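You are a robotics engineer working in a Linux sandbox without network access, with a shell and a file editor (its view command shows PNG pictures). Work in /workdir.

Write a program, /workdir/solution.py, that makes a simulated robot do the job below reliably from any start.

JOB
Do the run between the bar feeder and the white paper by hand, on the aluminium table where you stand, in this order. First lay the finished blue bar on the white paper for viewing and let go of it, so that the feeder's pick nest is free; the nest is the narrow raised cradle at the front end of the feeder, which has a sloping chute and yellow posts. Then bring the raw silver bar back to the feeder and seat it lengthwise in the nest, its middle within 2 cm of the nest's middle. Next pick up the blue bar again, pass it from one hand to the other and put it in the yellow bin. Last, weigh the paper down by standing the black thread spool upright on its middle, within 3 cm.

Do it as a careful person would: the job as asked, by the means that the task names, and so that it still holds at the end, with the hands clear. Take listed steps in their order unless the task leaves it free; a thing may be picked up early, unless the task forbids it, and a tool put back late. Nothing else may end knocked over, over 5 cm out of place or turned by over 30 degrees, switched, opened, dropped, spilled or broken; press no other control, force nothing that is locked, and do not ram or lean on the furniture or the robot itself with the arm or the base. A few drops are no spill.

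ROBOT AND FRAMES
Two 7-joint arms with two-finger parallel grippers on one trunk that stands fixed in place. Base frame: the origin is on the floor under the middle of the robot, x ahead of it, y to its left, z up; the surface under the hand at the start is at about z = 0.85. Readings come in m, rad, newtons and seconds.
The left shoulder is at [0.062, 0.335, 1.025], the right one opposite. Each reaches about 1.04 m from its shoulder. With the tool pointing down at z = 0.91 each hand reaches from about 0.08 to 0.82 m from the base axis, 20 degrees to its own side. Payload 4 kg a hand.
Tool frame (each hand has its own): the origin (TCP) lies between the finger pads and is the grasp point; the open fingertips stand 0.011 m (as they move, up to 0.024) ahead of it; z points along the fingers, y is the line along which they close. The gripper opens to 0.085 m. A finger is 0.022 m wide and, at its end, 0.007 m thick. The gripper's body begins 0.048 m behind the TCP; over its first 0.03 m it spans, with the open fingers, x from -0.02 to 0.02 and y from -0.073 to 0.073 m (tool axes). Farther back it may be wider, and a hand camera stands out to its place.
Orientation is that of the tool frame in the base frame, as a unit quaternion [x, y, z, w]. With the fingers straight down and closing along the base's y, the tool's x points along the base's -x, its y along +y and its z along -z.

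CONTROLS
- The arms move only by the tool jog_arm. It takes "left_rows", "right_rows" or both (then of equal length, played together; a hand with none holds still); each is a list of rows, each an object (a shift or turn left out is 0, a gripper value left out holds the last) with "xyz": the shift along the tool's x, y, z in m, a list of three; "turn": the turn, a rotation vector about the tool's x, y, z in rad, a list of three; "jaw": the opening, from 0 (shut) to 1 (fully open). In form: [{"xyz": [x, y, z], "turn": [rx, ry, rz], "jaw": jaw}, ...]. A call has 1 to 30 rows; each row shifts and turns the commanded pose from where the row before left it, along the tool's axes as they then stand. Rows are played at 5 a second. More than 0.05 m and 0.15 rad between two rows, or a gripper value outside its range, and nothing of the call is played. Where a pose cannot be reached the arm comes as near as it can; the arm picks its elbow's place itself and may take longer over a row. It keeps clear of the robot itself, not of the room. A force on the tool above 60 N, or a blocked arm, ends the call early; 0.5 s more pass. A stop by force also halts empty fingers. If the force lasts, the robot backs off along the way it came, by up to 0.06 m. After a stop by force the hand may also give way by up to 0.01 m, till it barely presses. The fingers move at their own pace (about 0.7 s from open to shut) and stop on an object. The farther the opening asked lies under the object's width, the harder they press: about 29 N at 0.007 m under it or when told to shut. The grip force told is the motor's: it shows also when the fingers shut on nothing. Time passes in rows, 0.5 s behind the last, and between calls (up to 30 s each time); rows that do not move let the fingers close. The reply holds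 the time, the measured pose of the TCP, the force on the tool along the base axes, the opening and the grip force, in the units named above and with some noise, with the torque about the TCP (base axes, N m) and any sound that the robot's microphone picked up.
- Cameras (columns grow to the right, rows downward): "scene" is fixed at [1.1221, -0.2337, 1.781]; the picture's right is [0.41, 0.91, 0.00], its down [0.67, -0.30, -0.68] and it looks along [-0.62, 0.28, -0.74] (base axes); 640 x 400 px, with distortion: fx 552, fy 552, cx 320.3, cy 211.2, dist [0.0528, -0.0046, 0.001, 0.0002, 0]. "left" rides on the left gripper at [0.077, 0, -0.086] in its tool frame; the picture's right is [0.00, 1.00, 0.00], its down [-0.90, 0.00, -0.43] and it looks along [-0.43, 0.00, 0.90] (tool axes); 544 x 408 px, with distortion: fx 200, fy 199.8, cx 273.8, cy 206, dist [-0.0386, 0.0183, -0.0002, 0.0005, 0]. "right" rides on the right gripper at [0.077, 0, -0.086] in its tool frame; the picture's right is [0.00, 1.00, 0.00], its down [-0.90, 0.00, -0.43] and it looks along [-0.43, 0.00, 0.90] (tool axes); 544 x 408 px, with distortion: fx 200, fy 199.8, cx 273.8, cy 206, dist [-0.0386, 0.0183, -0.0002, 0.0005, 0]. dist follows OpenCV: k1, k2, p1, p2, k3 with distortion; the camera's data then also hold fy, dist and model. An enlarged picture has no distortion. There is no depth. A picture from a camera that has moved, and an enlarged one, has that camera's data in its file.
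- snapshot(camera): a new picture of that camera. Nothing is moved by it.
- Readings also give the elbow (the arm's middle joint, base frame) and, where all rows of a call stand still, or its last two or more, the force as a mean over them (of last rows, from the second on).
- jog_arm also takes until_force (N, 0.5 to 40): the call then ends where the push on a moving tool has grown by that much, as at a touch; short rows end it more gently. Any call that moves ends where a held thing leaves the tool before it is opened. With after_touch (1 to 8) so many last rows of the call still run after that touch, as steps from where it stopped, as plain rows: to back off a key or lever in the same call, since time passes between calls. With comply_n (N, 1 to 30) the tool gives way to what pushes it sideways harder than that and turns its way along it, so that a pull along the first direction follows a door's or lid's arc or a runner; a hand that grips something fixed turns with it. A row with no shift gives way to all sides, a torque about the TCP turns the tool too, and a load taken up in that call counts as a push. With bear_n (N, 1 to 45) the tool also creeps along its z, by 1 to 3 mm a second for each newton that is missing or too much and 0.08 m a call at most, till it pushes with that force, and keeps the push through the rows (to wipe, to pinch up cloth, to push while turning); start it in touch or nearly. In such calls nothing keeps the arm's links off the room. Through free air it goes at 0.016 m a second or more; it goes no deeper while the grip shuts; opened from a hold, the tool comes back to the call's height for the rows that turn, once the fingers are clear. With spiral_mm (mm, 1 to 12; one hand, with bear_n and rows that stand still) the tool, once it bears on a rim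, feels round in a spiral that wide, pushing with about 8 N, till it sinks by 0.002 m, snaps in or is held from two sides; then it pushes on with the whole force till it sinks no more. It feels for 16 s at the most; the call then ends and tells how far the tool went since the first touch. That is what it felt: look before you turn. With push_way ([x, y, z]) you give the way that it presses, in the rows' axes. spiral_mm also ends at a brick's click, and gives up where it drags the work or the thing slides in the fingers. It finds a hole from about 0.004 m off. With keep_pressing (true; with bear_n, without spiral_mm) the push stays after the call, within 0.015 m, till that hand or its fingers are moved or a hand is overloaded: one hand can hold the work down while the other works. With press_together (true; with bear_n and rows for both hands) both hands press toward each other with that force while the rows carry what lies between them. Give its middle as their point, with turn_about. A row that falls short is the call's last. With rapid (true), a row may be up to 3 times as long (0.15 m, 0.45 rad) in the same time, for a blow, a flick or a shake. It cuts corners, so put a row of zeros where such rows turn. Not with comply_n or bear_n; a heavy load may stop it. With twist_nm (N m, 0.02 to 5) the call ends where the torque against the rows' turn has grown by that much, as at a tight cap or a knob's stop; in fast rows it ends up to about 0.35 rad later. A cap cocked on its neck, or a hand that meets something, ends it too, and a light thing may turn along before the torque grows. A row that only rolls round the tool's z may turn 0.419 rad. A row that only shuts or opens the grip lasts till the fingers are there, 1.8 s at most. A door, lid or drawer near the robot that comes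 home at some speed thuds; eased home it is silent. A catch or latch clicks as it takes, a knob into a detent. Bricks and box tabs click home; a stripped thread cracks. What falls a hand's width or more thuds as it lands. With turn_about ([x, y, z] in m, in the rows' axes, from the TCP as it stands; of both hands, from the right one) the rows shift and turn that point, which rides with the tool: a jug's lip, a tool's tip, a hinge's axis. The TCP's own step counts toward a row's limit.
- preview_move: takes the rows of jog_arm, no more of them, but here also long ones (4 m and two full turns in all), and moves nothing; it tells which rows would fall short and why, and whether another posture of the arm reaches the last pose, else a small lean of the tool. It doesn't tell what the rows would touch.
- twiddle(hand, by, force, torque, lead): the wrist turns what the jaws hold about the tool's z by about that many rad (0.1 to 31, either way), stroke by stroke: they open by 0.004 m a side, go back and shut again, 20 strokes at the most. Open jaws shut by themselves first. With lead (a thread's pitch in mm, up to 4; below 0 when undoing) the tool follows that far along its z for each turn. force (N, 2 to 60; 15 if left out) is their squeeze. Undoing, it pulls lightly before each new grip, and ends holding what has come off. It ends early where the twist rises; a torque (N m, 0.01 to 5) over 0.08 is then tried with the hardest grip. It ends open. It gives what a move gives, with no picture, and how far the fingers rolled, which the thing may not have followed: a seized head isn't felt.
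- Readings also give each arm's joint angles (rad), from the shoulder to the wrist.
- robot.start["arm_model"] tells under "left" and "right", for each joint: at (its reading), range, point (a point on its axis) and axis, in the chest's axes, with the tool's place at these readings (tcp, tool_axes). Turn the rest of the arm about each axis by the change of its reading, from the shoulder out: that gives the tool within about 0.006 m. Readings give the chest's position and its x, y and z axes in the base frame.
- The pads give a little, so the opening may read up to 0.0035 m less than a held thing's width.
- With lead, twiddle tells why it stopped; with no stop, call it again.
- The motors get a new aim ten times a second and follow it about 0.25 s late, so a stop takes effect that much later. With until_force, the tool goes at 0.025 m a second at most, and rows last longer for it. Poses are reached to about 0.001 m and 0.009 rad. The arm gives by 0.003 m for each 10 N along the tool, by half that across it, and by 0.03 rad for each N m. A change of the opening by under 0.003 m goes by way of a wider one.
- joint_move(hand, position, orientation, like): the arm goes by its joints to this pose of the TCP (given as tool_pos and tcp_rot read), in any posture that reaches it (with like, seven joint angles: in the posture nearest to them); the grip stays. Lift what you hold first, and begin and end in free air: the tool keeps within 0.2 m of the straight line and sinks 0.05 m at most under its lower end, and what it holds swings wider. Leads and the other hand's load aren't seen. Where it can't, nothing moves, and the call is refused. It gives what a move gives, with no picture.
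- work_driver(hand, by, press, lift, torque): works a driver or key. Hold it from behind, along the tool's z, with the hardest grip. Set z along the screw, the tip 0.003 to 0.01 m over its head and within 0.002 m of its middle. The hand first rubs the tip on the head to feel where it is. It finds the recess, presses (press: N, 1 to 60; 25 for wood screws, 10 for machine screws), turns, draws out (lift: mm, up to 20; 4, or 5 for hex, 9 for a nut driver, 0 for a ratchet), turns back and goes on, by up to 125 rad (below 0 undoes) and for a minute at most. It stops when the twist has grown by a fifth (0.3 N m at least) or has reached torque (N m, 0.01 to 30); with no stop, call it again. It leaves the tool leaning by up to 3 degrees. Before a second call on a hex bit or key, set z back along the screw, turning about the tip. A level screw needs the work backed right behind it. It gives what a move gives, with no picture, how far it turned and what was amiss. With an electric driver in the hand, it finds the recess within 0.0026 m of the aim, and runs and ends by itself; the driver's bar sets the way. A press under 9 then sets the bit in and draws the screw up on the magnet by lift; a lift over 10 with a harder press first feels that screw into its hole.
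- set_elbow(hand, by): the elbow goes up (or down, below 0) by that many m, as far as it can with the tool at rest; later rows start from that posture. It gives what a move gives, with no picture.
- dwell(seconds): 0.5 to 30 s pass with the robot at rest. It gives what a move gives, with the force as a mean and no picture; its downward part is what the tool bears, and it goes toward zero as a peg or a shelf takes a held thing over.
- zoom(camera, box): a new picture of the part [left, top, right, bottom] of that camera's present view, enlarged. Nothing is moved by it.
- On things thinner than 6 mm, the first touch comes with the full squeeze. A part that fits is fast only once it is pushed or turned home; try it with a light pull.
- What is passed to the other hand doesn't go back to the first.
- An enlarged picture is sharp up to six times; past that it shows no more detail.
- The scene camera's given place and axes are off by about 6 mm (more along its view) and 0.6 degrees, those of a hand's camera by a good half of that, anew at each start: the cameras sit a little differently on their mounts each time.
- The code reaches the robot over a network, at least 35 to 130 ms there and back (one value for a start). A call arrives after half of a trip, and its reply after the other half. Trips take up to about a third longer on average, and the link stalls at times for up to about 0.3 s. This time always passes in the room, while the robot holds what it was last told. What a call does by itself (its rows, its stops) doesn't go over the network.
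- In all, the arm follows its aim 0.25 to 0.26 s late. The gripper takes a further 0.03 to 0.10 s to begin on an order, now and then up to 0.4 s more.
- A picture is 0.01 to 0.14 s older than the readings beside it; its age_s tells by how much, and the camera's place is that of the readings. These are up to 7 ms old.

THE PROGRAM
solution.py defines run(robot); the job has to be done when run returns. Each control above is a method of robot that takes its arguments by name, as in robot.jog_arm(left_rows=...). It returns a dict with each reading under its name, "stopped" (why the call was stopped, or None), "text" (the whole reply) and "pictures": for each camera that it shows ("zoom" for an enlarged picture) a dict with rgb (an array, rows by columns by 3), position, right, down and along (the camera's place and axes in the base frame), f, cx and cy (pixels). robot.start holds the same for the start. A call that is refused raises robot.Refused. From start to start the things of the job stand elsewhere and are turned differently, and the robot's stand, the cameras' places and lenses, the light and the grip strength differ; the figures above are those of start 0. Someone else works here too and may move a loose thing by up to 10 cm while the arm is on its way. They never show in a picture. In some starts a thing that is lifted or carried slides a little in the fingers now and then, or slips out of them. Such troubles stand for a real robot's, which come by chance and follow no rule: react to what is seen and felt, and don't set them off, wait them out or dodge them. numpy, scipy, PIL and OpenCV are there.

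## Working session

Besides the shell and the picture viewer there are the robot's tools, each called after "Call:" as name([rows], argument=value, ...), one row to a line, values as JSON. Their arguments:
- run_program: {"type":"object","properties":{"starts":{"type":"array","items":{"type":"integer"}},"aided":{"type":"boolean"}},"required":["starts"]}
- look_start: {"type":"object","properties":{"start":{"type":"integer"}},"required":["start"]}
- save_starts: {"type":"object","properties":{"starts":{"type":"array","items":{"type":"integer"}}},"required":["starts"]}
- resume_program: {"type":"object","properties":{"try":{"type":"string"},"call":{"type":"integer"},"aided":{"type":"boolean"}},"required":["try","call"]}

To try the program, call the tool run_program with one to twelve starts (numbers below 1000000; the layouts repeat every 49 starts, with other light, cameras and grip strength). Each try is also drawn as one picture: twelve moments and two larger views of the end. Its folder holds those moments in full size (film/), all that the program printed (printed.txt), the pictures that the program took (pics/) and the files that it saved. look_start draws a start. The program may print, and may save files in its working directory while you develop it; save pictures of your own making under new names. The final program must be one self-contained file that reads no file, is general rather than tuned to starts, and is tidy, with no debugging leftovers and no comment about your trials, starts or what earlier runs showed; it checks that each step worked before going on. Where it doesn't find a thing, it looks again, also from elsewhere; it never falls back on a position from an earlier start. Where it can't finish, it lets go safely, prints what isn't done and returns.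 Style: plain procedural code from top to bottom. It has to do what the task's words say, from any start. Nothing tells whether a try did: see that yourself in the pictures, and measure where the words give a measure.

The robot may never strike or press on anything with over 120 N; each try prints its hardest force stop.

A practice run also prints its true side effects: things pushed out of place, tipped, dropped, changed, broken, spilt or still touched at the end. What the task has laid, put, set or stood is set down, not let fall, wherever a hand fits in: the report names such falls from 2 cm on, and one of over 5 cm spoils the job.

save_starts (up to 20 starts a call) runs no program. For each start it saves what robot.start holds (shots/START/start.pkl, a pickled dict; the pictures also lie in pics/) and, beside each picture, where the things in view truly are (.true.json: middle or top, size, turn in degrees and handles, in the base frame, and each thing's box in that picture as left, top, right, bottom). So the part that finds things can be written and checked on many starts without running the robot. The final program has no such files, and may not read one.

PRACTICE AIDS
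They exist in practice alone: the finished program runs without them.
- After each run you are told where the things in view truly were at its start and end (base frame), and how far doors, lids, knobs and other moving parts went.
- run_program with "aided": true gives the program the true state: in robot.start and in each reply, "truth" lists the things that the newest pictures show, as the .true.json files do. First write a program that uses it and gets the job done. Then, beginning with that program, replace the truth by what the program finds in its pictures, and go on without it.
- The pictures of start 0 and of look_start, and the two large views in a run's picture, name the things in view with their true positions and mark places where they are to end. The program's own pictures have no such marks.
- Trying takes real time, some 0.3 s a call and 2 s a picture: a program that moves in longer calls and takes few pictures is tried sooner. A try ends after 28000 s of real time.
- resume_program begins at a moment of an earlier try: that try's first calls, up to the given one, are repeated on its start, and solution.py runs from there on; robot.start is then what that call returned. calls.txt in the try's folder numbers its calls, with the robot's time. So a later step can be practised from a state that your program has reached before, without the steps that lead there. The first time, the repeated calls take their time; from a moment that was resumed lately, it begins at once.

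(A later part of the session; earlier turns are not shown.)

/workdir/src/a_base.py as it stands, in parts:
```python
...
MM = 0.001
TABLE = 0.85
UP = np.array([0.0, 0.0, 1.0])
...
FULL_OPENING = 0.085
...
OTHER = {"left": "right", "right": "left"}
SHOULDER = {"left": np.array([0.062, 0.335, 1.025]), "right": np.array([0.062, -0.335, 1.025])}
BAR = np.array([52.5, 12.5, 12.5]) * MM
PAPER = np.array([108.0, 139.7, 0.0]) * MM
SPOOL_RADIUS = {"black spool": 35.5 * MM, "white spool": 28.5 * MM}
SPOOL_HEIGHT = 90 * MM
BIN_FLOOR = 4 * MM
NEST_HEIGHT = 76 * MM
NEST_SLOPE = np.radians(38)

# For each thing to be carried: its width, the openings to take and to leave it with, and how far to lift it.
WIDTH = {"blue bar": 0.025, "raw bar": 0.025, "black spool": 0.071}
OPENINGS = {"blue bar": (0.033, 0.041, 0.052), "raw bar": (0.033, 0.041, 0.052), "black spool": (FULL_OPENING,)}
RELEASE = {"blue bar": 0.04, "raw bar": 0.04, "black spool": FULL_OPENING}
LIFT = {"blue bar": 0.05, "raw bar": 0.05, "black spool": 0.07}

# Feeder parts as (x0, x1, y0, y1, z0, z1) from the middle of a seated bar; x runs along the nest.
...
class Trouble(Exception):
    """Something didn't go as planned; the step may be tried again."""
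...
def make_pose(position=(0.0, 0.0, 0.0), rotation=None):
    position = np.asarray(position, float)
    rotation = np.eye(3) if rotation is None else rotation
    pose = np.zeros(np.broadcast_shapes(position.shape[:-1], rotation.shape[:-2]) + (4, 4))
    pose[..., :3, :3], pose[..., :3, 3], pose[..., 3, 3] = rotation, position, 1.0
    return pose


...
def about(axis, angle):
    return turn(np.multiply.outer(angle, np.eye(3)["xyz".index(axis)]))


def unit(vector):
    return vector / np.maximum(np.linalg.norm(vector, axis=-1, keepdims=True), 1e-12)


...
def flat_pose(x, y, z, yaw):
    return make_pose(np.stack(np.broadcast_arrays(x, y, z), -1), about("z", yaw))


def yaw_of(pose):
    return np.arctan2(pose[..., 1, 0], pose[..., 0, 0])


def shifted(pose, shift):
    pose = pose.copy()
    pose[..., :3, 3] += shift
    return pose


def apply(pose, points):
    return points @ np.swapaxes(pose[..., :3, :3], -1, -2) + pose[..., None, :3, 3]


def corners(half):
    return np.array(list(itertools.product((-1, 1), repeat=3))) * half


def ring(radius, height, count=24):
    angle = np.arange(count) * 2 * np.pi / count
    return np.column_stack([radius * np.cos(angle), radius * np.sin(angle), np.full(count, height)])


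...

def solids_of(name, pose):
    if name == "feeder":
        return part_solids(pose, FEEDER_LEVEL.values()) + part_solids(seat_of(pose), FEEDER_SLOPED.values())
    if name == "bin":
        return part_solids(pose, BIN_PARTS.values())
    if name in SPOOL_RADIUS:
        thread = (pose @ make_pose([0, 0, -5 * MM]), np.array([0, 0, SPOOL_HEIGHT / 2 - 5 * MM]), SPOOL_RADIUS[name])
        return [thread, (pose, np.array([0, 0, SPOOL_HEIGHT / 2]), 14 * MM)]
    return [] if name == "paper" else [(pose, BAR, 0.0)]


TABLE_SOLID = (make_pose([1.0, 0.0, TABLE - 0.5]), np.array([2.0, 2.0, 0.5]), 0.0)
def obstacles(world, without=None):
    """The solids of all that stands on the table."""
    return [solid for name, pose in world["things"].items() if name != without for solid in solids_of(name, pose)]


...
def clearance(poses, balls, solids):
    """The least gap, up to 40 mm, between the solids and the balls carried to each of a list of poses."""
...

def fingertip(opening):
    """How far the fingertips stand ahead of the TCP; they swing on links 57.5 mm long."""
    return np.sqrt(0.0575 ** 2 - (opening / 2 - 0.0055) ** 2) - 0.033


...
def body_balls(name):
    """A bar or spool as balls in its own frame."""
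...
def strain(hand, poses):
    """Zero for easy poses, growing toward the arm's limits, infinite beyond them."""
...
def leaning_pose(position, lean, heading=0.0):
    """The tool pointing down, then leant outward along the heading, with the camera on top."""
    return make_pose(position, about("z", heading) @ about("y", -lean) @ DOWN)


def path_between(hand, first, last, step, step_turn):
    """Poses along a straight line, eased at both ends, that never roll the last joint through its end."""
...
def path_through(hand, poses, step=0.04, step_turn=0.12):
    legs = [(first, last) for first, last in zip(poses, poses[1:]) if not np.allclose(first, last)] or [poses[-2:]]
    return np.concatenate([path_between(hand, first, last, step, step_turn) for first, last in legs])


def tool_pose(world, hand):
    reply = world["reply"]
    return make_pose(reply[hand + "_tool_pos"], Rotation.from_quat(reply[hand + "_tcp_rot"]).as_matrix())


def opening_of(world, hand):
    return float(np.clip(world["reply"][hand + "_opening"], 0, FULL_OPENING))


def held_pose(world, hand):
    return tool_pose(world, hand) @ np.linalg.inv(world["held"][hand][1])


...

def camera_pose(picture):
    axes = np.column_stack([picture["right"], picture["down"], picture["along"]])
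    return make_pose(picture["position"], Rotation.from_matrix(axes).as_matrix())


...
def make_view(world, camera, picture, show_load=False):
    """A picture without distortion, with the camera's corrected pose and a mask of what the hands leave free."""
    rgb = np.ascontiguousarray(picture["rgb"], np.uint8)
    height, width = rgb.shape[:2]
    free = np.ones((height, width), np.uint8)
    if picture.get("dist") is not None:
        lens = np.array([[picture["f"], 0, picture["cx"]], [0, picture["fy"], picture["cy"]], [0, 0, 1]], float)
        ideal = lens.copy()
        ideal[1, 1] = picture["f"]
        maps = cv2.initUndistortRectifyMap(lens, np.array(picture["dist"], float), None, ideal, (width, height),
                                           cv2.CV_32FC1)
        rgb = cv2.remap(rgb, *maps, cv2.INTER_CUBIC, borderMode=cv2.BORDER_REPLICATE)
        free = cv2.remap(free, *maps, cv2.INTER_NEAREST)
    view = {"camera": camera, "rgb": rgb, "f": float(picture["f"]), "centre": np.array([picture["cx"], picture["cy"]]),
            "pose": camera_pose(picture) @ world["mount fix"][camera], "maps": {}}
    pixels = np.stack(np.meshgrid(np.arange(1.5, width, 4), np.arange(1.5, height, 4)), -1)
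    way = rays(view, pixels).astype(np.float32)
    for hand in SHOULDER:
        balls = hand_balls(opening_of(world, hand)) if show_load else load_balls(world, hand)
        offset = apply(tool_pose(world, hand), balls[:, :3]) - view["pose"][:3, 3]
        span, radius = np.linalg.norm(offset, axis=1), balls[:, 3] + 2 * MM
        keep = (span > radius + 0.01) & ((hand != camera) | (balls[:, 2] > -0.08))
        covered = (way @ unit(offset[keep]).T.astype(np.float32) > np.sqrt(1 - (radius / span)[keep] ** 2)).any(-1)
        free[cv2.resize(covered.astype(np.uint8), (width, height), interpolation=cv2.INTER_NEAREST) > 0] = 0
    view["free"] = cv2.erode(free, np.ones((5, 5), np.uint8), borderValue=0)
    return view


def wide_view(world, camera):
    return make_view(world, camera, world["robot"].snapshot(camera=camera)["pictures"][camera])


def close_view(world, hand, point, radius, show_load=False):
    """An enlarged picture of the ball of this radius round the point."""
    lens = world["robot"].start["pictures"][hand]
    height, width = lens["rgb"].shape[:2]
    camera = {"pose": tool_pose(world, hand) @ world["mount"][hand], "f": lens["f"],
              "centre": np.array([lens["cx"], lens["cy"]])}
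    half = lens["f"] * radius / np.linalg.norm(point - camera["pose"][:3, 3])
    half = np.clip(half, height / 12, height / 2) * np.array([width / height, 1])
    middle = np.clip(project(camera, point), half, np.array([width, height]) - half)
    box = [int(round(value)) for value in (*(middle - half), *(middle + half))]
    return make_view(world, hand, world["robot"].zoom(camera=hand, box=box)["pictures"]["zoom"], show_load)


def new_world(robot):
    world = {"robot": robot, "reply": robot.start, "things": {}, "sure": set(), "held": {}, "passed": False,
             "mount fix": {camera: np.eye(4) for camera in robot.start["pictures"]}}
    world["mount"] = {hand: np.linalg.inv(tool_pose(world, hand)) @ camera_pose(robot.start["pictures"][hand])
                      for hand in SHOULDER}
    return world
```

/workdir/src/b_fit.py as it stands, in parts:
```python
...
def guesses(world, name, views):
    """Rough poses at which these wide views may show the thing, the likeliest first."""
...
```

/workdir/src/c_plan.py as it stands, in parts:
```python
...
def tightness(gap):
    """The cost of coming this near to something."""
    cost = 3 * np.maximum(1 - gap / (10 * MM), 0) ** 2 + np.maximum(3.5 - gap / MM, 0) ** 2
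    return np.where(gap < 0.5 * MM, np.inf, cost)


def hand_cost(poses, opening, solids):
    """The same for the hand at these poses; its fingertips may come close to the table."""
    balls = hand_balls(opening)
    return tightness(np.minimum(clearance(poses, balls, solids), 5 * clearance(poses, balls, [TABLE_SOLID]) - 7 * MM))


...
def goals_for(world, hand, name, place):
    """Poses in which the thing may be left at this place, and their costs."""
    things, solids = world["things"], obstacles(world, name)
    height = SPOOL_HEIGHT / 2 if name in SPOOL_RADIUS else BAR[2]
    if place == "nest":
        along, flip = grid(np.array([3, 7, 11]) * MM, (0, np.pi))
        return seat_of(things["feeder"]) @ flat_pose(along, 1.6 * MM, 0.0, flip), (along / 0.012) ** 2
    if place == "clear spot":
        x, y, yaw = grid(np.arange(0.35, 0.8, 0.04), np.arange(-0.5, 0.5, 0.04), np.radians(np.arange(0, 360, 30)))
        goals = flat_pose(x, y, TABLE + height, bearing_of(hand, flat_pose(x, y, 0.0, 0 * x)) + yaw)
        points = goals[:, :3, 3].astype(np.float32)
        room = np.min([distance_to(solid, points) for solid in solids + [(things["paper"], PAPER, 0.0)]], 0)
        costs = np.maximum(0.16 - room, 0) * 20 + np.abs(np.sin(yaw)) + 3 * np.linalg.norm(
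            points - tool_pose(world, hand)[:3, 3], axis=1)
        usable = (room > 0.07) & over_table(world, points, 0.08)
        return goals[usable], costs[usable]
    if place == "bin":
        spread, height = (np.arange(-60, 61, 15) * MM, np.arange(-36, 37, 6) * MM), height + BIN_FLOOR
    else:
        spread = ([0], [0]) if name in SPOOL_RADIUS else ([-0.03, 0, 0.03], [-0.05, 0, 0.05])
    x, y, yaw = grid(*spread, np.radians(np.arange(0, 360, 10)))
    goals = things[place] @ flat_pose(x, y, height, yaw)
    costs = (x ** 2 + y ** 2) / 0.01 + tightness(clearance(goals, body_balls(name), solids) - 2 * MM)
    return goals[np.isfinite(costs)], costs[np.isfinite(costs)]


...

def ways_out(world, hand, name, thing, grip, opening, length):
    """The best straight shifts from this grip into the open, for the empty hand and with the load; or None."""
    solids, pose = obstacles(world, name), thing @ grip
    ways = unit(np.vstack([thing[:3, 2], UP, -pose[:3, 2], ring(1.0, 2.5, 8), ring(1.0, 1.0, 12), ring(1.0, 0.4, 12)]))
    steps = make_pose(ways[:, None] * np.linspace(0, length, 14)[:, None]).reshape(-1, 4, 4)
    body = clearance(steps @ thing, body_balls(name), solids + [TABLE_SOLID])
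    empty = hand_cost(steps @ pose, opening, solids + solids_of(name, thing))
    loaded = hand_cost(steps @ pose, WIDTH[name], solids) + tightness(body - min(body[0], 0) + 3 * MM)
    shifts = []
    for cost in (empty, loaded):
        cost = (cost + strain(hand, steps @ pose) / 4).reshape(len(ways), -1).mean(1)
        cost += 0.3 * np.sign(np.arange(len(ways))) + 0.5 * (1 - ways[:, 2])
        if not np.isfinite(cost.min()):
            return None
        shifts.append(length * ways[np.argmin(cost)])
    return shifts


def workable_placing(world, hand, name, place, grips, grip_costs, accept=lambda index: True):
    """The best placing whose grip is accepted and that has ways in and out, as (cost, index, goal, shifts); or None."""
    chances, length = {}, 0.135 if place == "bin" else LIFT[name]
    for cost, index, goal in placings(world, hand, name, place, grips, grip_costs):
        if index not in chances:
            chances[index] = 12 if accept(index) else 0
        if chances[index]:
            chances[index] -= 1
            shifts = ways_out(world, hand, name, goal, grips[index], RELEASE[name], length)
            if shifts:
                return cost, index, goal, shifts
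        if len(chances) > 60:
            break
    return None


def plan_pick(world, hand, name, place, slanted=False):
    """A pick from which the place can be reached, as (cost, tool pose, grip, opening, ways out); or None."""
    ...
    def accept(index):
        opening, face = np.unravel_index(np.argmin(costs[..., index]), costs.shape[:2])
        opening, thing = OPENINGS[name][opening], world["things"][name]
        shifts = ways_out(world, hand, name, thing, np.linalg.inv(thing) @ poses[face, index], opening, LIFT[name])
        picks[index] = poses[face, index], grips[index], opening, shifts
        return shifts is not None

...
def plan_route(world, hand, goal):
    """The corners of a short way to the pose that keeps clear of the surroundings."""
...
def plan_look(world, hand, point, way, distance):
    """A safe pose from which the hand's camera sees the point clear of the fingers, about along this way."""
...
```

```bash
cd /workdir; python3 - <<'E'
p='src/a_base.py';s=open(p).read()
s=s.replace('''    view = {"camera": camera, "rgb": rgb, "f": float(picture["f"]), "centre": np.array([picture["cx"], picture["cy"]]),
            "pose": camera_pose(picture) @ world["mount fix"][camera], "maps": {}}''','''    view = {"camera": camera, "rgb": rgb, "f": float(picture["f"]), "centre": np.array([picture["cx"], picture["cy"]]),
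            "pose": camera_pose(world, camera), "maps": {}}''')
s=s.replace('''def camera_pose(picture):
    axes = np.column_stack([picture["right"], picture["down"], picture["along"]])
    return make_pose(picture["position"], Rotation.from_matrix(axes).as_matrix())
''','''def camera_pose(world, camera):
    if camera in SHOULDER:
        return tool_pose(world, camera) @ world["mount"][camera]
    picture = world["robot"].start["pictures"][camera]
    axes = np.column_stack([picture["right"], picture["down"], picture["along"]])
    return make_pose(picture["position"], Rotation.from_matrix(axes).as_matrix())
''')
s=s.replace('''    camera = {"pose": tool_pose(world, hand) @ world["mount"][hand], "f": lens["f"],
              "centre": np.array([lens["cx"], lens["cy"]])}''','''    camera = {"pose": camera_pose(world, hand), "f": lens["f"], "centre": np.array([lens["cx"], lens["cy"]])}''')
s=s.replace("with the camera's corrected pose and","with the camera's pose and")
a=s.index('def new_world')
s=s[:a]+'''def new_world(robot):
    """What the program knows: the last readings, the poses of things, which of them are measured, and the grips."""
    mount = make_pose([0.077, 0.0, -0.086], about("y", np.radians(-25.5)) @ about("z", np.pi / 2))
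    return {"robot": robot, "reply": robot.start, "mount": {hand: mount for hand in SHOULDER},
            "things": {}, "measured": set(), "held": {}, "passed": False}
'''
s=s.replace('''LIFT = {"blue bar": 0.05, "raw bar": 0.05, "black spool": 0.07}
''','''HOVER = {"blue bar": 0.05, "raw bar": 0.05, "black spool": 0.075}
LIFT = 0.045
''').replace("and how far to lift it.","and how far over it to wait.")
open(p,'w').write(s)
p='src/c_plan.py';s=open(p).read()
a=s.index('def ways_out');b=s.index('def workable_placing')
s=s[:a]+'''def ways_out(world, hand, name, thing, grip, opening, depth=0.0):
    """The best straight shifts from this grip into the open, for the empty hand and with the load; or None."""
    solids, pose, shifts = obstacles(world, name), thing @ grip, []
    ways = unit(np.vstack([thing[:3, 2], UP, -pose[:3, 2], ring(1.0, 2.5, 8), ring(1.0, 1.0, 12), ring(1.0, 0.4, 12)]))
    for loaded, length in ((False, max(HOVER[name], depth)), (True, max(LIFT, depth))):
        steps = make_pose(ways[:, None] * np.linspace(0, length, 14)[:, None]).reshape(-1, 4, 4)
        if loaded:
            body = clearance(steps @ thing, body_balls(name), solids + [TABLE_SOLID])
            cost = hand_cost(steps @ pose, WIDTH[name], solids) + tightness(body - min(body[0], 0) + 3 * MM)
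        else:
            cost = hand_cost(steps @ pose, opening, solids + solids_of(name, thing))
        cost = (cost + strain(hand, steps @ pose) / 4).reshape(len(ways), -1).mean(1)
        cost += 0.3 * np.sign(np.arange(len(ways))) + 0.5 * (1 - ways[:, 2])
        if not np.isfinite(cost.min()):
            return None
        shifts.append(length * ways[np.argmin(cost)])
    return shifts


'''+s[b:]
s=s.replace('''    chances, length = {}, 0.135 if place == "bin" else LIFT[name]
''','''    chances, depth = {}, BIN_DEPTH + 0.015 if place == "bin" else 0.0
''').replace("RELEASE[name], length)","RELEASE[name], depth)").replace("opening, LIFT[name])","opening)")
open(p,'w').write(s)
p='src/a_base.py';s=open(p).read()
s=s.replace("BIN_FLOOR = 4 * MM\n","BIN_FLOOR, BIN_DEPTH = 4 * MM, 121 * MM\n");open(p,'w').write(s)
E
cat > src/d_act.py <<'E'


# ---------------------------------------------------------------- moving

def jog(world, hand, rows, **options):
    """Play the rows and check that nothing held has been lost. Returns whether the arm was stopped early."""
    try:
        world["reply"] = world["robot"].jog_arm(**{hand + "_rows": rows + [{"xyz": [0, 0, 0]}]}, **options)
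    except world["robot"].Refused as refusal:
        raise Trouble(f"a move was refused: {refusal}")
    for holder, (name, _) in list(world["held"].items()):
        if opening_of(world, holder) < WIDTH[name] - 8 * MM:
            x, y = held_pose(world, holder)[:2, 3]
            world["things"][name] = flat_pose(x, y, TABLE + resting_height(name), yaw_of(held_pose(world, holder)))
            world["measured"].discard(name)
            del world["held"][holder]
            raise Trouble(f"the {name} slipped out of the {holder} hand")
    return bool(world["reply"]["stopped"])


def follow(world, hand, poses, **options):
    """Jog through the poses. Returns whether the arm was stopped early."""
    for first in range(0, len(poses), 29):
        chain = [tool_pose(world, hand), *poses[first:first + 29]]
        steps = [np.linalg.inv(a) @ b for a, b in zip(chain, chain[1:])]
        rows = [{"xyz": limited(step[:3, 3], 0.049), "turn": limited(Rotation.from_matrix(step[:3, :3]).as_rotvec(), 0.149)}
                for step in steps]
        if jog(world, hand, rows, **options):
            return True
    return False


def limited(vector, size):
    return (unit(vector) * min(np.linalg.norm(vector), size)).tolist()


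def apart(first, second):
    """How far two poses differ; ten degrees count as about a centimetre."""
    angle = Rotation.from_matrix(first[:3, :3].T @ second[:3, :3]).magnitude()
    return np.linalg.norm(first[:3, 3] - second[:3, 3]) + 0.05 * angle


def set_opening(world, hand, opening):
    jog(world, hand, [{"jaw": float(np.clip(opening / FULL_OPENING, 0, 1))}])


def travel(world, hand, goal, tolerance=0.012):
    """Move through free air, round whatever is in the way."""
    route = plan_route(world, hand, goal)
    for _ in range(3):
        if follow(world, hand, path_through(hand, [tool_pose(world, hand)] + route)):
            raise Trouble(f"the {hand} arm was stopped: {world['reply']['stopped']}")
        if apart(tool_pose(world, hand), goal) < tolerance:
            return
        route = plan_route(world, hand, goal) if apart(tool_pose(world, hand), goal) > 0.02 else [goal]
    if apart(tool_pose(world, hand), goal) > max(tolerance, 4 * MM):
        raise Trouble(f"the {hand} arm can't get there")


def creep(world, hand, goal, step, force):
    """Move straight to the pose, but stop at a touch. Returns whether there was one."""
    path = path_between(hand, tool_pose(world, hand), goal, step, 0.03)
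    return follow(world, hand, path, until_force=force)


def withdraw(world, hand, goal):
    if creep(world, hand, goal, 5 * MM, 20):
        raise Trouble(f"the {hand} hand met something on its way out")


def park(world, hand):
    travel(world, hand, leaning_pose([0.42, 0.95 * SHOULDER[hand][1], TABLE + 0.33], np.radians(15)), 0.03)


# ---------------------------------------------------------------- looking

# For each thing: the ways to look at it, from how far, and how much round it to enlarge.
LOOKS = {
    "feeder": ([(0, 0, -1), (0, 0.55, -1)], 0.26, 0.12),
    "blue bar": ([(0, -0.1, -1), (0.6, 0, -1), (0, 0.5, -1)], 0.27, 0.085),
    "raw bar": ([(0.3, 0, -1)], 0.24, 0.085),
    "black spool": ([(0, 0, -1)], 0.29, 0.08),
    "paper": ([(0, 0, -1)], 0.36, 0.19),
    "bin": ([(0, 0, -1)], 0.4, 0.19),
}
LOOK_AT = {"feeder": (0.04, 0.01, 0.0), "bin": (0.0, 0.0, 0.07)}
# Lookouts high over the table as (x, y, lean in degrees): two for the first look round, two more for a search.
LOOKOUTS = {"left": [(0.48, 0.2, 25), (0.66, 0.26, 40), (0.4, 0.36, 10), (0.72, 0.02, 40)],
            "right": [(0.48, -0.3, 25), (0.68, -0.25, 35), (0.38, -0.12, 10), (0.7, -0.42, 35)]}


def go_to_lookout(world, hand, index):
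    x, y, lean = LOOKOUTS[hand][index]
    travel(world, hand, leaning_pose([x, y, TABLE + 0.35], np.radians(lean)), 0.03)


def look_round(world, hand, lookouts):
    views = []
    for index in lookouts:
        go_to_lookout(world, hand, index)
        views.append(wide_view(world, hand))
    return views


def places_to_look(world, hand, name):
    """Where the thing was last, then where pictures from here and from ever more lookouts put it."""
    if name in world["things"]:
        yield world["things"][name]
    views = [wide_view(world, "scene"), wide_view(world, hand)]
    yield from guesses(world, name, views)[:2]
    for lookouts in ((0, 1), (2, 3)):
        views += look_round(world, hand, lookouts)
        yield from guesses(world, name, views)
    if OTHER[hand] not in world["held"]:
        park(world, hand)
        views += look_round(world, OTHER[hand], range(4))
        park(world, OTHER[hand])
        yield from guesses(world, name, views)


def locate(world, hand, name):
    """Measure the thing from close by, searching for it if it isn't where it was."""
    ways, distance, radius = LOOKS[name]
    world["measured"].discard(name)
    for guess in places_to_look(world, hand, name):
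        point, views = apply(guess, np.array([LOOK_AT.get(name, (0.0, 0.0, 0.0))]))[0], []
        for way in ways:
            travel(world, hand, plan_look(world, hand, point, way, distance))
            views.append(close_view(world, hand, point, radius))
        pose = measure(world, name, views, guess)
        if pose is not None:
            world["things"][name] = pose
            world["measured"].add(name)
            return
    raise Trouble(f"the {name} can't be found")


def glance(world, hand, name):
    """Measure the thing again from where the hand is. Returns how far it has moved; infinity if it is gone."""
    known = world["things"][name]
    view = wide_view(world, hand) if name == "bin" else close_view(world, hand, known[:3, 3], 0.075)
    pose = measure(world, name, [view], known)
    if pose is None:
        world["measured"].discard(name)
        return np.inf
    world["things"][name] = pose
    world["measured"].add(name)
    return apart(pose, known)


def check_grip(world, hand):
    """See how a held bar lies in the fingers now. Returns how far it has slid."""
    name, known = world["held"][hand][0], held_pose(world, hand)
    if name in SPOOL_RADIUS:
        return 0.0
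    pose = measure_in_hand(world, name, close_view(world, hand, known[:3, 3], 0.07, show_load=True), known)
    if pose is None:
        return 0.0
    world["held"][hand] = name, np.linalg.inv(pose) @ tool_pose(world, hand)
    return apart(pose, known)


def survey(world):
    """Calibrate the hand cameras on the fingers and find everything that stands on the table."""
    views = [wide_view(world, "scene")]
    for hand in ("right", "left"):
        set_opening(world, hand, FULL_OPENING)
        seen, pads = [], []
        for index in (0, 1):
            seen += look_round(world, hand, [index])
            pads.append(close_view(world, hand, tool_pose(world, hand)[:3, 3], 0.06))
        fix = mount_error(pads, world["mount"][hand])
        world["mount"][hand] = world["mount"][hand] @ fix
        views += [dict(view, pose=view["pose"] @ fix) for view in seen]
    for name in ("feeder", "bin", "black spool", "white spool", "blue bar", "paper", "raw bar"):
        found = guesses(world, name, views)
        if not found and len(views) < 7:
            views += look_round(world, "left", (2, 3))
            found = guesses(world, name, views)
        if found:
            world["things"][name] = found[0]
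        elif name == "feeder":
            raise Trouble("the feeder can't be found")
    locate(world, "right", "bin")
    park(world, "right")
    locate(world, "left", "feeder")


# ---------------------------------------------------------------- picking, placing and passing

def choose_pick(world, hand, name, place):
    """A square grip if there is a good one; otherwise also one to move the thing somewhere clear, or a slanted one."""
    options = []
    for target, slanted, extra in ((place, False, 0), ("clear spot", False, 2), (place, True, 1), ("clear spot", True, 3)):
        if options and min(option[0] for option in options) < 3.5:
            break
        if not slanted or (name not in SPOOL_RADIUS and target in ("paper", "clear spot")):
            plan = plan_pick(world, hand, name, target, slanted)
            if plan:
                options.append((plan[0] + extra, target, plan[1:]))
    if not options:
        world["measured"].discard(name)
        raise Trouble(f"there is no safe grip on the {name}")
    return min(options, key=lambda option: option[0])[1:]


def pick(world, hand, name, place):
    """Take the thing up with a grip that suits the place. Returns where it can go with that grip."""
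    if name not in world["measured"]:
        locate(world, hand, name)
    target, (pose, grip, opening, (way_in, way_out)) = choose_pick(world, hand, name, place)
    planned = world["things"][name]
    travel(world, hand, shifted(pose, way_in), 2 * MM)
    set_opening(world, hand, opening)
    if glance(world, hand, name) > 6 * MM:
        raise Trouble(f"the {name} has been moved")
    pose = world["things"][name] @ np.linalg.inv(planned) @ pose
    travel(world, hand, shifted(pose, way_in), MM)
    if creep(world, hand, pose, 4 * MM, 4) and apart(tool_pose(world, hand), pose) > 4 * MM:
        world["measured"].discard(name)
        withdraw(world, hand, shifted(pose, way_in))
        raise Trouble(f"the fingers met something on their way to the {name}")
    set_opening(world, hand, 0.0)
    world["measured"].discard(name)
    if abs(opening_of(world, hand) - WIDTH[name]) > 7 * MM:
        set_opening(world, hand, opening)
        withdraw(world, hand, shifted(pose, way_in))
        raise Trouble(f"the fingers didn't shut on the {name}")
    world["held"][hand] = name, grip
    del world["things"][name]
    withdraw(world, hand, shifted(pose, way_out))
    return target


def let_go(world, hand, way_out):
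    name = world["held"][hand][0]
    world["things"][name] = held_pose(world, hand)
    del world["held"][hand]
    set_opening(world, hand, min(FULL_OPENING, max(RELEASE[name], opening_of(world, hand) + 0.012)))
    withdraw(world, hand, shifted(tool_pose(world, hand), way_out))


def put(world, hand, place):
    """Set the held thing down by touch and let go. Returns False, still holding it, if its grip doesn't allow that."""
    name = world["held"][hand][0]
    for _ in range(5):
        if place in ("paper", "bin") and place not in world["measured"]:
            locate(world, hand, place)
        placing = workable_placing(world, hand, name, place, world["held"][hand][1][None], np.zeros(1))
        if not placing:
            return False
        goal, (way_out, way_in) = placing[2:]
        travel(world, hand, shifted(goal, way_in) @ world["held"][hand][1], 2 * MM)
        if check_grip(world, hand) > 4 * MM or (place == "bin" and glance(world, hand, "bin") > 8 * MM):
            continue
        pose = goal @ world["held"][hand][1]
        travel(world, hand, shifted(pose, way_in), 0.7 * MM)
        touched = creep(world, hand, shifted(pose, -8 * MM * unit(way_in)), 2 * MM, 3)
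        short = (tool_pose(world, hand) - pose)[:3, 3] @ unit(way_in)
        print("put", name, place, touched, round(short * 1000, 1), world["reply"][hand + "_force"])
        if touched and short < (0.025 if name in SPOOL_RADIUS else 0.006):
            let_go(world, hand, way_out)
            world["things"][name] = shifted(goal, (world["things"][name] - goal)[:3, 3] * (place != "nest") * [1, 1, 0])
            return True
        withdraw(world, hand, shifted(pose, way_in))
        world["measured"].discard(place)
    raise Trouble(f"the {name} doesn't come to rest at the {place}")


def bring(world, hand, name, place):
    """Get the thing to the place, by way of a clear spot on the table if it needs a better grip."""
    for _ in range(3):
        target = place if hand in world["held"] else pick(world, hand, name, place)
        if target == place and (place == "other hand" or put(world, hand, place)):
            return
        if not put(world, hand, "clear spot"):
            break
    raise Trouble(f"the {name} can't be brought to the {place}")


def pass_over(world, giver, taker):
    name = world["held"][giver][0]
    check_grip(world, giver)
    plan = plan_handover(world, giver, taker, "bin") or plan_handover(world, giver, taker, "clear spot")
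    if not plan:
        put(world, giver, "clear spot")
        raise Trouble("this grip leaves no room for the other hand")
    stand, face, grip = plan
    travel(world, giver, stand)
    set_opening(world, taker, OPENINGS[name][-1])
    back = make_pose(-0.07 * UP)
    travel(world, taker, held_pose(world, giver) @ face @ grip @ back)
    if check_grip(world, giver) > 4 * MM:
        raise Trouble(f"the {name} has slid in the fingers")
    pose = held_pose(world, giver) @ face @ grip
    travel(world, taker, pose @ back, MM)
    if not creep(world, taker, pose, 4 * MM, 4):
        set_opening(world, taker, 0.0)
    if abs(opening_of(world, taker) - WIDTH[name]) > 5 * MM:
        set_opening(world, taker, OPENINGS[name][-1])
        withdraw(world, taker, pose @ back)
        raise Trouble(f"the {taker} hand didn't get hold of the {name}")
    world["held"], world["passed"] = {taker: (name, grip)}, True
    set_opening(world, giver, OPENINGS[name][-1])
    withdraw(world, giver, tool_pose(world, giver) @ back)


# ---------------------------------------------------------------- the job

def where_on(world, hand, name, place):
    """The thing's pose in the frame of the place, as it is seen now."""
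    if glance(world, hand, name) == np.inf:
        locate(world, hand, name)
    if place == "paper":
        locate(world, hand, place)
    return np.linalg.inv(world["things"][place]) @ world["things"][name]


def lay_blue_bar_on_paper(world):
    bring(world, "left", "blue bar", "paper")
    bar = where_on(world, "left", "blue bar", "paper")
    if np.any(np.abs(apply(bar, corners(BAR))[:, :2]) > PAPER[:2]):
        raise Trouble("the blue bar isn't wholly on the paper")


def seat_raw_bar(world):
    bring(world, "left", "raw bar", "nest")
    bar = where_on(world, "left", "raw bar", "feeder")
    if abs(bar[0, 3]) > 0.017 or np.linalg.norm(bar[1:3, 3]) > 0.005 or abs(bar[0, 0]) < 0.99:
        raise Trouble("the raw bar isn't seated")


def pass_blue_bar_to_bin(world):
    if not world["passed"]:
        bring(world, "left", "blue bar", "other hand")
        pass_over(world, "left", "right")
    park(world, "left")
    bring(world, "right", "blue bar", "bin")
    bar = where_on(world, "right", "blue bar", "bin")
    if np.any(np.abs(bar[:3, 3]) > [0.11, 0.068, 0.08]):
        raise Trouble("the blue bar isn't in the bin")
    park(world, "right")


def stand_spool_on_paper(world):
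    bring(world, "left", "black spool", "paper")
    spool = where_on(world, "left", "black spool", "paper")
    if np.linalg.norm(spool[:2, 3]) > 0.02 or spool[2, 2] < 0.99:
        raise Trouble("the spool doesn't stand on the paper's middle")


STEPS = [("find the things on the table", survey),
         ("lay the blue bar on the paper", lay_blue_bar_on_paper),
         ("seat the raw bar in the nest", seat_raw_bar),
         ("pass the blue bar to the other hand and put it in the bin", pass_blue_bar_to_bin),
         ("stand the black spool on the paper", stand_spool_on_paper)]


def attempt(world, action, tries):
    """Do the action, again after any trouble. Returns whether it worked in the end."""
    for _ in range(tries):
        try:
            action(world)
            return True
        except Trouble as trouble:
            print(f"Trouble: {trouble}.")
    return False


def clear_hands(world):
    """Set down whatever is still held and take both hands away from the work."""
    for hand in SHOULDER:
        if hand in world["held"]:
            put(world, hand, "clear spot")
        park(world, hand)


def run(robot):
    world = new_world(robot)
    left_to_do = list(STEPS)
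    while left_to_do and attempt(world, left_to_do[0][1], 7):
        print(f"Done: {left_to_do.pop(0)[0]}.")
    attempt(world, clear_hands, 3)
    for words, _ in left_to_do:
        print(f"Not done: {words}.")
E
python3 - <<'E'
p='/workdir/src/c_plan.py';s=open(p).read()
s=s.replace('''    height = SPOOL_HEIGHT / 2 if name in SPOOL_RADIUS else BAR[2]
''','''    height = resting_height(name)
''')
open(p,'w').write(s)
p='/workdir/src/a_base.py';s=open(p).read()
s=s.replace('''def solids_of(name, pose):''','''def resting_height(name):
    return SPOOL_HEIGHT / 2 if name in SPOOL_RADIUS else BAR[2]


def solids_of(name, pose):''')
open(p,'w').write(s)
E
cat > dev/logger.py <<'E'


# ---- development logger
import pickle as _pickle, time as _time, copy as _copy, traceback as _tb
_real_run = run
_W = [None]; _TRUTH = {}; _EV = []; _P = [None]
_KEY = {'blue bar':'finished anodised bar','raw bar':'raw aluminium bar','black spool':'thread spool','white spool':'part-used thread spool','bin':'done bin','feeder':'bar feeder','paper':'sheet of paper'}
_new_world = new_world
def new_world(robot):
    _W[0] = _new_world(robot); return _W[0]
def _state():
    w = _W[0]
    return w and _copy.deepcopy({k: v for k, v in w.items() if k not in ('robot', 'reply')})
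class _Proxy:
    def __init__(s, robot):
        s._r = robot; s.start = robot.start; s.Refused = robot.Refused; s.log = []
        s._add('start', {}, robot.start)
    def _add(s, name, kw, rep):
        r = {k: v for k, v in rep.items() if k not in ('scene', 'left', 'right', 'zoom', 'pictures')}
        r['pictures'] = {c: dict(p, rgb=cv2.imencode('.png', p['rgb'])[1]) for c, p in rep.get('pictures', {}).items()}
        for t in rep.get('truth', []): _TRUTH[t['name']] = t
        r['state'] = _state()
        s.log.append((name, kw, r, '/'.join(f.name for f in _tb.extract_stack()[:-2] if f.name not in ('run','<module>','attempt','call','wrapped') and 'solution' in f.filename)))
    def __getattr__(s, name):
        def call(**kw):
            rep = getattr(s._r, name)(**kw)
            s._add(name, kw, rep)
            if rep.get('stopped'): _note('stopped: %s' % rep['stopped'])
            return rep
        return call
def _note(text): _EV.append('%d %s' % (len(_P[0].log) - 1, text))
def _err(name, pose):
    t = _TRUTH.get(_KEY[name])
    if pose is None: return 'None'
    if not t: return str(np.round(pose[:3, 3], 3))
    c = np.array(t.get('centre', t.get('top')), float) - {'feeder': np.array([.207, .095, .055]), 'bin': np.array([0, 0, .004])}.get(name, 0)
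    return 'err ' + str(np.round((pose[:3, 3] - c) * 1000).astype(int))
def _wrap(fn, say):
    def wrapped(*a, **k):
        r = fn(*a, **k); _note(say(r, *a, **k)); return r
    return wrapped
_score = [0]
_fit_thing = fit_thing
def fit_thing(*a, **k):
    r = _fit_thing(*a, **k); _score[0] = r[1]; return r
def _g(g):
    c = g @ np.array([0, 0, .014, 1]); return 'p%.0f a%.1f h%.1f' % (np.degrees(np.arctan2(-g[0, 2], -g[2, 2])), c[0] * 1e3, c[2] * 1e3)
measure = _wrap(measure, lambda r, w, n, v, g: 'measure %s x%d %s sc %.2f' % (n, len(v), _err(n, r), _score[0]))
measure_in_hand = _wrap(measure_in_hand, lambda r, w, n, v, g: 'in hand %s %s sc %.2f %s' % (n, _err(n, r), _score[0], '' if r is None else 'moved %s %.1f deg' % (np.round((np.linalg.inv(g) @ r)[[0, 2], 3] * 1e3, 1), np.degrees((np.linalg.inv(g) @ r)[0, 2]))))
choose_pick = _wrap(choose_pick, lambda r, w, h, n, p: 'pick %s for %s: %s op %.0f in %s out %s' % (n, r[0], _g(r[1][1]), r[1][2] * 1e3, np.round(unit(r[1][3][0]), 1), np.round(unit(r[1][3][1]), 1)))
plan_handover = _wrap(plan_handover, lambda r, *a: 'handover %s' % (r and _g(r[2])))
mount_error = _wrap(mount_error, lambda r, *a: 'mount %s' % np.round(r[:3, 3] * 1e3, 1))
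_print = print
def print(*a):
    _note(' '.join(map(str, a)))
    if not str(a[0]).startswith(('Done', 'put')): _print(len(_P[0].log) - 1, *a)
def run(robot):
    p = _P[0] = _Proxy(robot); t = _time.time()
    try: _real_run(p)
    finally:
        _pickle.dump(p.log, open('log.pkl', 'wb')); open('events.txt', 'w').write('\n'.join(_EV) + '\n')
        _print('real %.0f s, calls %d, robot time %.0f' % (_time.time() - t, len(p.log), _W[0]['reply']['time']))
E
cat > build.sh <<'E'
#!/bin/sh
cd /workdir
cat src/a_base.py src/b_fit.py src/c_plan.py src/d_act.py > solution.py
[ "$1" = clean ] || cat dev/logger.py >> solution.py
python3 -m pyflakes solution.py 2>/dev/null; python3 -c "import ast;ast.parse(open('solution.py').read())"; wc -l solution.py
E
chmod +x build.sh; ./build.sh; rm -f dev/o1.txt
```

```text
1497 solution.py
```

Call:
run_program(starts=[0], aided=true)

```text
start 0: the program ran to its end; ended at 301 s after 139 calls; force stops 0; side effects: none; picture: runs/007_start0/film.png
truly, at the start (base frame, m): finished anodised bar middle [0.695, 0.107, 0.862], turned 70.0 degrees; sheet of paper middle [0.668, -0.098, 0.85]; raw aluminium bar middle [0.456, 0.093, 0.862], turned -90.0 degrees; bar feeder middle [0.968, 0.332, 0.981], turned -90.0 degrees; done bin top [0.423, -0.296, 0.854], turned -148.0 degrees; thread spool middle [0.56, 0.417, 0.895], turned -42.0 degrees; part-used thread spool middle [0.33, 0.18, 0.895], turned -90.0 degrees; yellow parts bin middle [0.423, -0.296, 0.912], turned -148.0 degrees
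truly, at the end (base frame, m): finished anodised bar middle [0.388, 0.019, 0.862], turned 47.0 degrees; sheet of paper middle [0.668, -0.098, 0.85]; raw aluminium bar middle [0.768, 0.237, 0.926], turned -90.0 degrees; bar feeder middle [0.968, 0.332, 0.981], turned -90.0 degrees; done bin top [0.423, -0.296, 0.854], turned -148.0 degrees; thread spool middle [0.56, 0.417, 0.895], turned -42.0 degrees; yellow parts bin middle [0.423, -0.296, 0.912], turned -148.0 degrees; part-used thread spool middle [0.33, 0.18, 0.895], turned -90.0 degrees
truly, parts that move: feeder ram slides from 0 (shut) to 124 (open) mm: 0 at the start, 0 to 0 on the way, 0 at the end
33 Trouble: the blue bar has been moved.
96 Trouble: the blue bar has slid in the fingers.
101 Trouble: the blue bar has slid in the fingers.
106 Trouble: the blue bar has slid in the fingers.
108 Trouble: the left arm was stopped: stopped in row 6 (left hand): the arm was blocked (upper arm on something outside); the commanded pose is now the measured one.
114 Trouble: the blue bar has slid in the fingers.
127 Trouble: the left arm was stopped: stopped in row 7 (left hand): the arm was blocked; the commanded pose is now the measured one.
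128 Trouble: the left arm was stopped: stopped in row 3 (left hand): the arm was blocked (upper arm on something outside); the commanded pose is now the measured one.
129 Trouble: the left arm was stopped: stopped in row 3 (left hand): the arm was blocked (upper arm on something outside); the commanded pose is now the measured one.
139 Not done: pass the blue bar to the other hand and put it in the bin.
139 Not done: stand the black spool on the paper.
real 650 s, calls 140, robot time 301
```

```bash
cd /workdir; ls; ls runs; ls runs/007_start0; cat runs/007_start0/events.txt | cut -c1-220; cat runs/007_start0/printed.txt | cut -c1-200
```

```text
build.sh
dev
pics
runs
shots
solution.py
src
start0
003_start0
004_start0
005_start0
006_start10
006_start12
006_start13
006_start15
006_start16
006_start17
006_start18
006_start19
006_start2
006_start24
006_start3
006_start4
007_start0
calls.txt
events.txt
film
film.png
log.pkl
pics
printed.txt
solution.py
9 mount [-0.6  1.5 -2.1]
17 mount [-2.4  0.3  2.9]
19 measure bin x1 err [-1  1  0] sc 0.80
24 measure feeder x2 err [ 1 -1  0] sc 0.41
24 Done: find the things on the table.
30 measure blue bar x3 err [ 0 -2 12] sc 0.50
30 pick blue bar for paper: p-22 a0.0 h3.6 op 52 in [ 0.2 -0.2  0.9] out [ 0.2 -0.2  0.9]
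33 measure blue bar x1 None sc 0.50
33 Trouble: the blue bar has been moved.
39 measure blue bar x3 err [ 1 -1  0] sc 0.67
39 pick blue bar for paper: p-15 a0.0 h3.0 op 52 in [0. 0. 1.] out [0. 0. 1.]
42 measure blue bar x1 err [ 1 -1  0] sc 0.75
49 measure paper x1 err [ 0 -2  0] sc 0.85
52 in hand blue bar err [0 0 3] sc 0.91 moved [0.6 2.1] -0.1 deg
56 stopped: stopped in row 24 (left hand): the force on the tool changed by as much as was asked; the commanded pose now lies on the row's line, as far along as the tool got
56 put blue bar paper True 2.9 [0.3, 0.1, 0.1]
59 measure blue bar x1 err [ 1  0 -1] sc 0.65
61 measure paper x1 err [ 0 -1  0] sc 0.85
61 Done: lay the blue bar on the paper.
63 measure raw bar x1 err [ 1 -1  1] sc 0.55
63 pick raw bar for nest: p-15 a-8.0 h6.0 op 52 in [0. 0. 1.] out [0. 0. 1.]
66 measure raw bar x1 err [1 0 1] sc 0.63
73 in hand raw bar err [-2  3 -3] sc 0.52 moved [-3.  -4.1] 4.0 deg
75 in hand raw bar err [-1  3 -4] sc 0.50 moved [ 0.1 -0. ] -0.0 deg
79 stopped: stopped in row 27 (left hand): the force on the tool changed by as much as was asked; the commanded pose now lies on the row's line, as far along as the tool got
79 put raw bar nest True -2.5 [-0.1, -0.4, 0.2]
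82 measure raw bar x1 err [ 1 -1  0] sc 0.53
82 Done: seat the raw bar in the nest.
82 pick blue bar for other hand: p-15 a-32.0 h3.0 op 52 in [0. 0. 1.] out [0. 0. 1.]
85 measure blue bar x1 err [ 0  0 -1] sc 0.68
92 in hand blue bar err [ 0 -1 -1] sc 0.78 moved [ 0.7 -0.6] 2.3 deg
92 handover p-15 a0.0 h3.0
96 in hand blue bar err [-2  1  2] sc 0.62 moved [-0.4  3.9] 5.6 deg
96 Trouble: the blue bar has slid in the fingers.
97 in hand blue bar err [ 0 -1  0] sc 0.66 moved [ 1. -4.] -4.6 deg
97 handover p-15 a0.0 h3.0
101 in hand blue bar err [-2  1  2] sc 0.63 moved [-0.6  4. ] 4.6 deg
101 Trouble: the blue bar has slid in the fingers.
102 in hand blue bar err [-1  3  2] sc 0.63 moved [-1.5 -0.1] -7.7 deg
102 handover p-15 a0.0 h3.0
106 in hand blue bar err [ 0 -1  0] sc 0.67 moved [ 1.8 -4.2] 3.2 deg
106 Trouble: the blue bar has slid in the fingers.
107 in hand blue bar err [-2  2  2] sc 0.63 moved [-0.6  4.1] 4.6 deg
107 handover p-15 a0.0 h3.0
108 stopped: stopped in row 6 (left hand): the arm was blocked (upper arm on something outside); the commanded pose is now the measured one
108 Trouble: the left arm was stopped: stopped in row 6 (left hand): the arm was blocked (upper arm on something outside); the commanded pose is now the measured one.
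109 in hand blue bar err [-6 -4  7] sc 0.64 moved [-1.6  0.3] -6.7 deg
109 handover p-15 a0.0 h3.0
114 in hand blue bar err [0 2 0] sc 0.77 moved [ 0.3 -2. ] -6.6 deg
114 Trouble: the blue bar has slid in the fingers.
115 in hand blue bar err [0 1 1] sc 0.76 moved [ 0.1 -0. ] -0.1 deg
115 handover p-7 a-16.0 h2.2
119 in hand blue bar err [0 2 0] sc 0.76 moved [-0.1  0.1] -0.1 deg
127 stopped: stopped in row 7 (left hand): the arm was blocked; the commanded pose is now the measured one
127 Trouble: the left arm was stopped: stopped in row 7 (left hand): the arm was blocked; the commanded pose is now the measured one.
128 stopped: stopped in row 3 (left hand): the arm was blocked (upper arm on something outside); the commanded pose is now the measured one
128 Trouble: the left arm was stopped: stopped in row 3 (left hand): the arm was blocked (upper arm on something outside); the commanded pose is now the measured one.
129 stopped: stopped in row 3 (left hand): the arm was blocked (upper arm on something outside); the commanded pose is now the measured one
129 Trouble: the left arm was stopped: stopped in row 3 (left hand): the arm was blocked (upper arm on something outside); the commanded pose is now the measured one.
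132 in hand blue bar err [1 1 2] sc 0.77 moved [-2.5  0.3] -2.0 deg
134 in hand blue bar err [0 1 2] sc 0.77 moved [0.1 0. ] -0.1 deg
136 stopped: stopped in row 25 (right hand): the force on the tool changed by as much as was asked; the commanded pose now lies on the row's line, as far along as the tool got
136 put blue bar clear spot True 1.7 [-0.1, -0.5, -0.6]
139 Not done: pass the blue bar to the other hand and put it in the bin.
139 Not done: stand the black spool on the paper.
33 Trouble: the blue bar has been moved.
96 Trouble: the blue bar has slid in the fingers.
101 Trouble: the blue bar has slid in the fingers.
106 Trouble: the blue bar has slid in the fingers.
108 Trouble: the left arm was stopped: stopped in row 6 (left hand): the arm was blocked (upper arm on something outside); the commanded pose is now the measured one.
114 Trouble: the blue bar has slid in the fingers.
127 Trouble: the left arm was stopped: stopped in row 7 (left hand): the arm was blocked; the commanded pose is now the measured one.
128 Trouble: the left arm was stopped: stopped in row 3 (left hand): the arm was blocked (upper arm on something outside); the commanded pose is now the measured one.
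129 Trouble: the left arm was stopped: stopped in row 3 (left hand): the arm was blocked (upper arm on something outside); the commanded pose is now the measured one.
139 Not done: pass the blue bar to the other hand and put it in the bin.
139 Not done: stand the black spool on the paper.
real 650 s, calls 140, robot time 301
```

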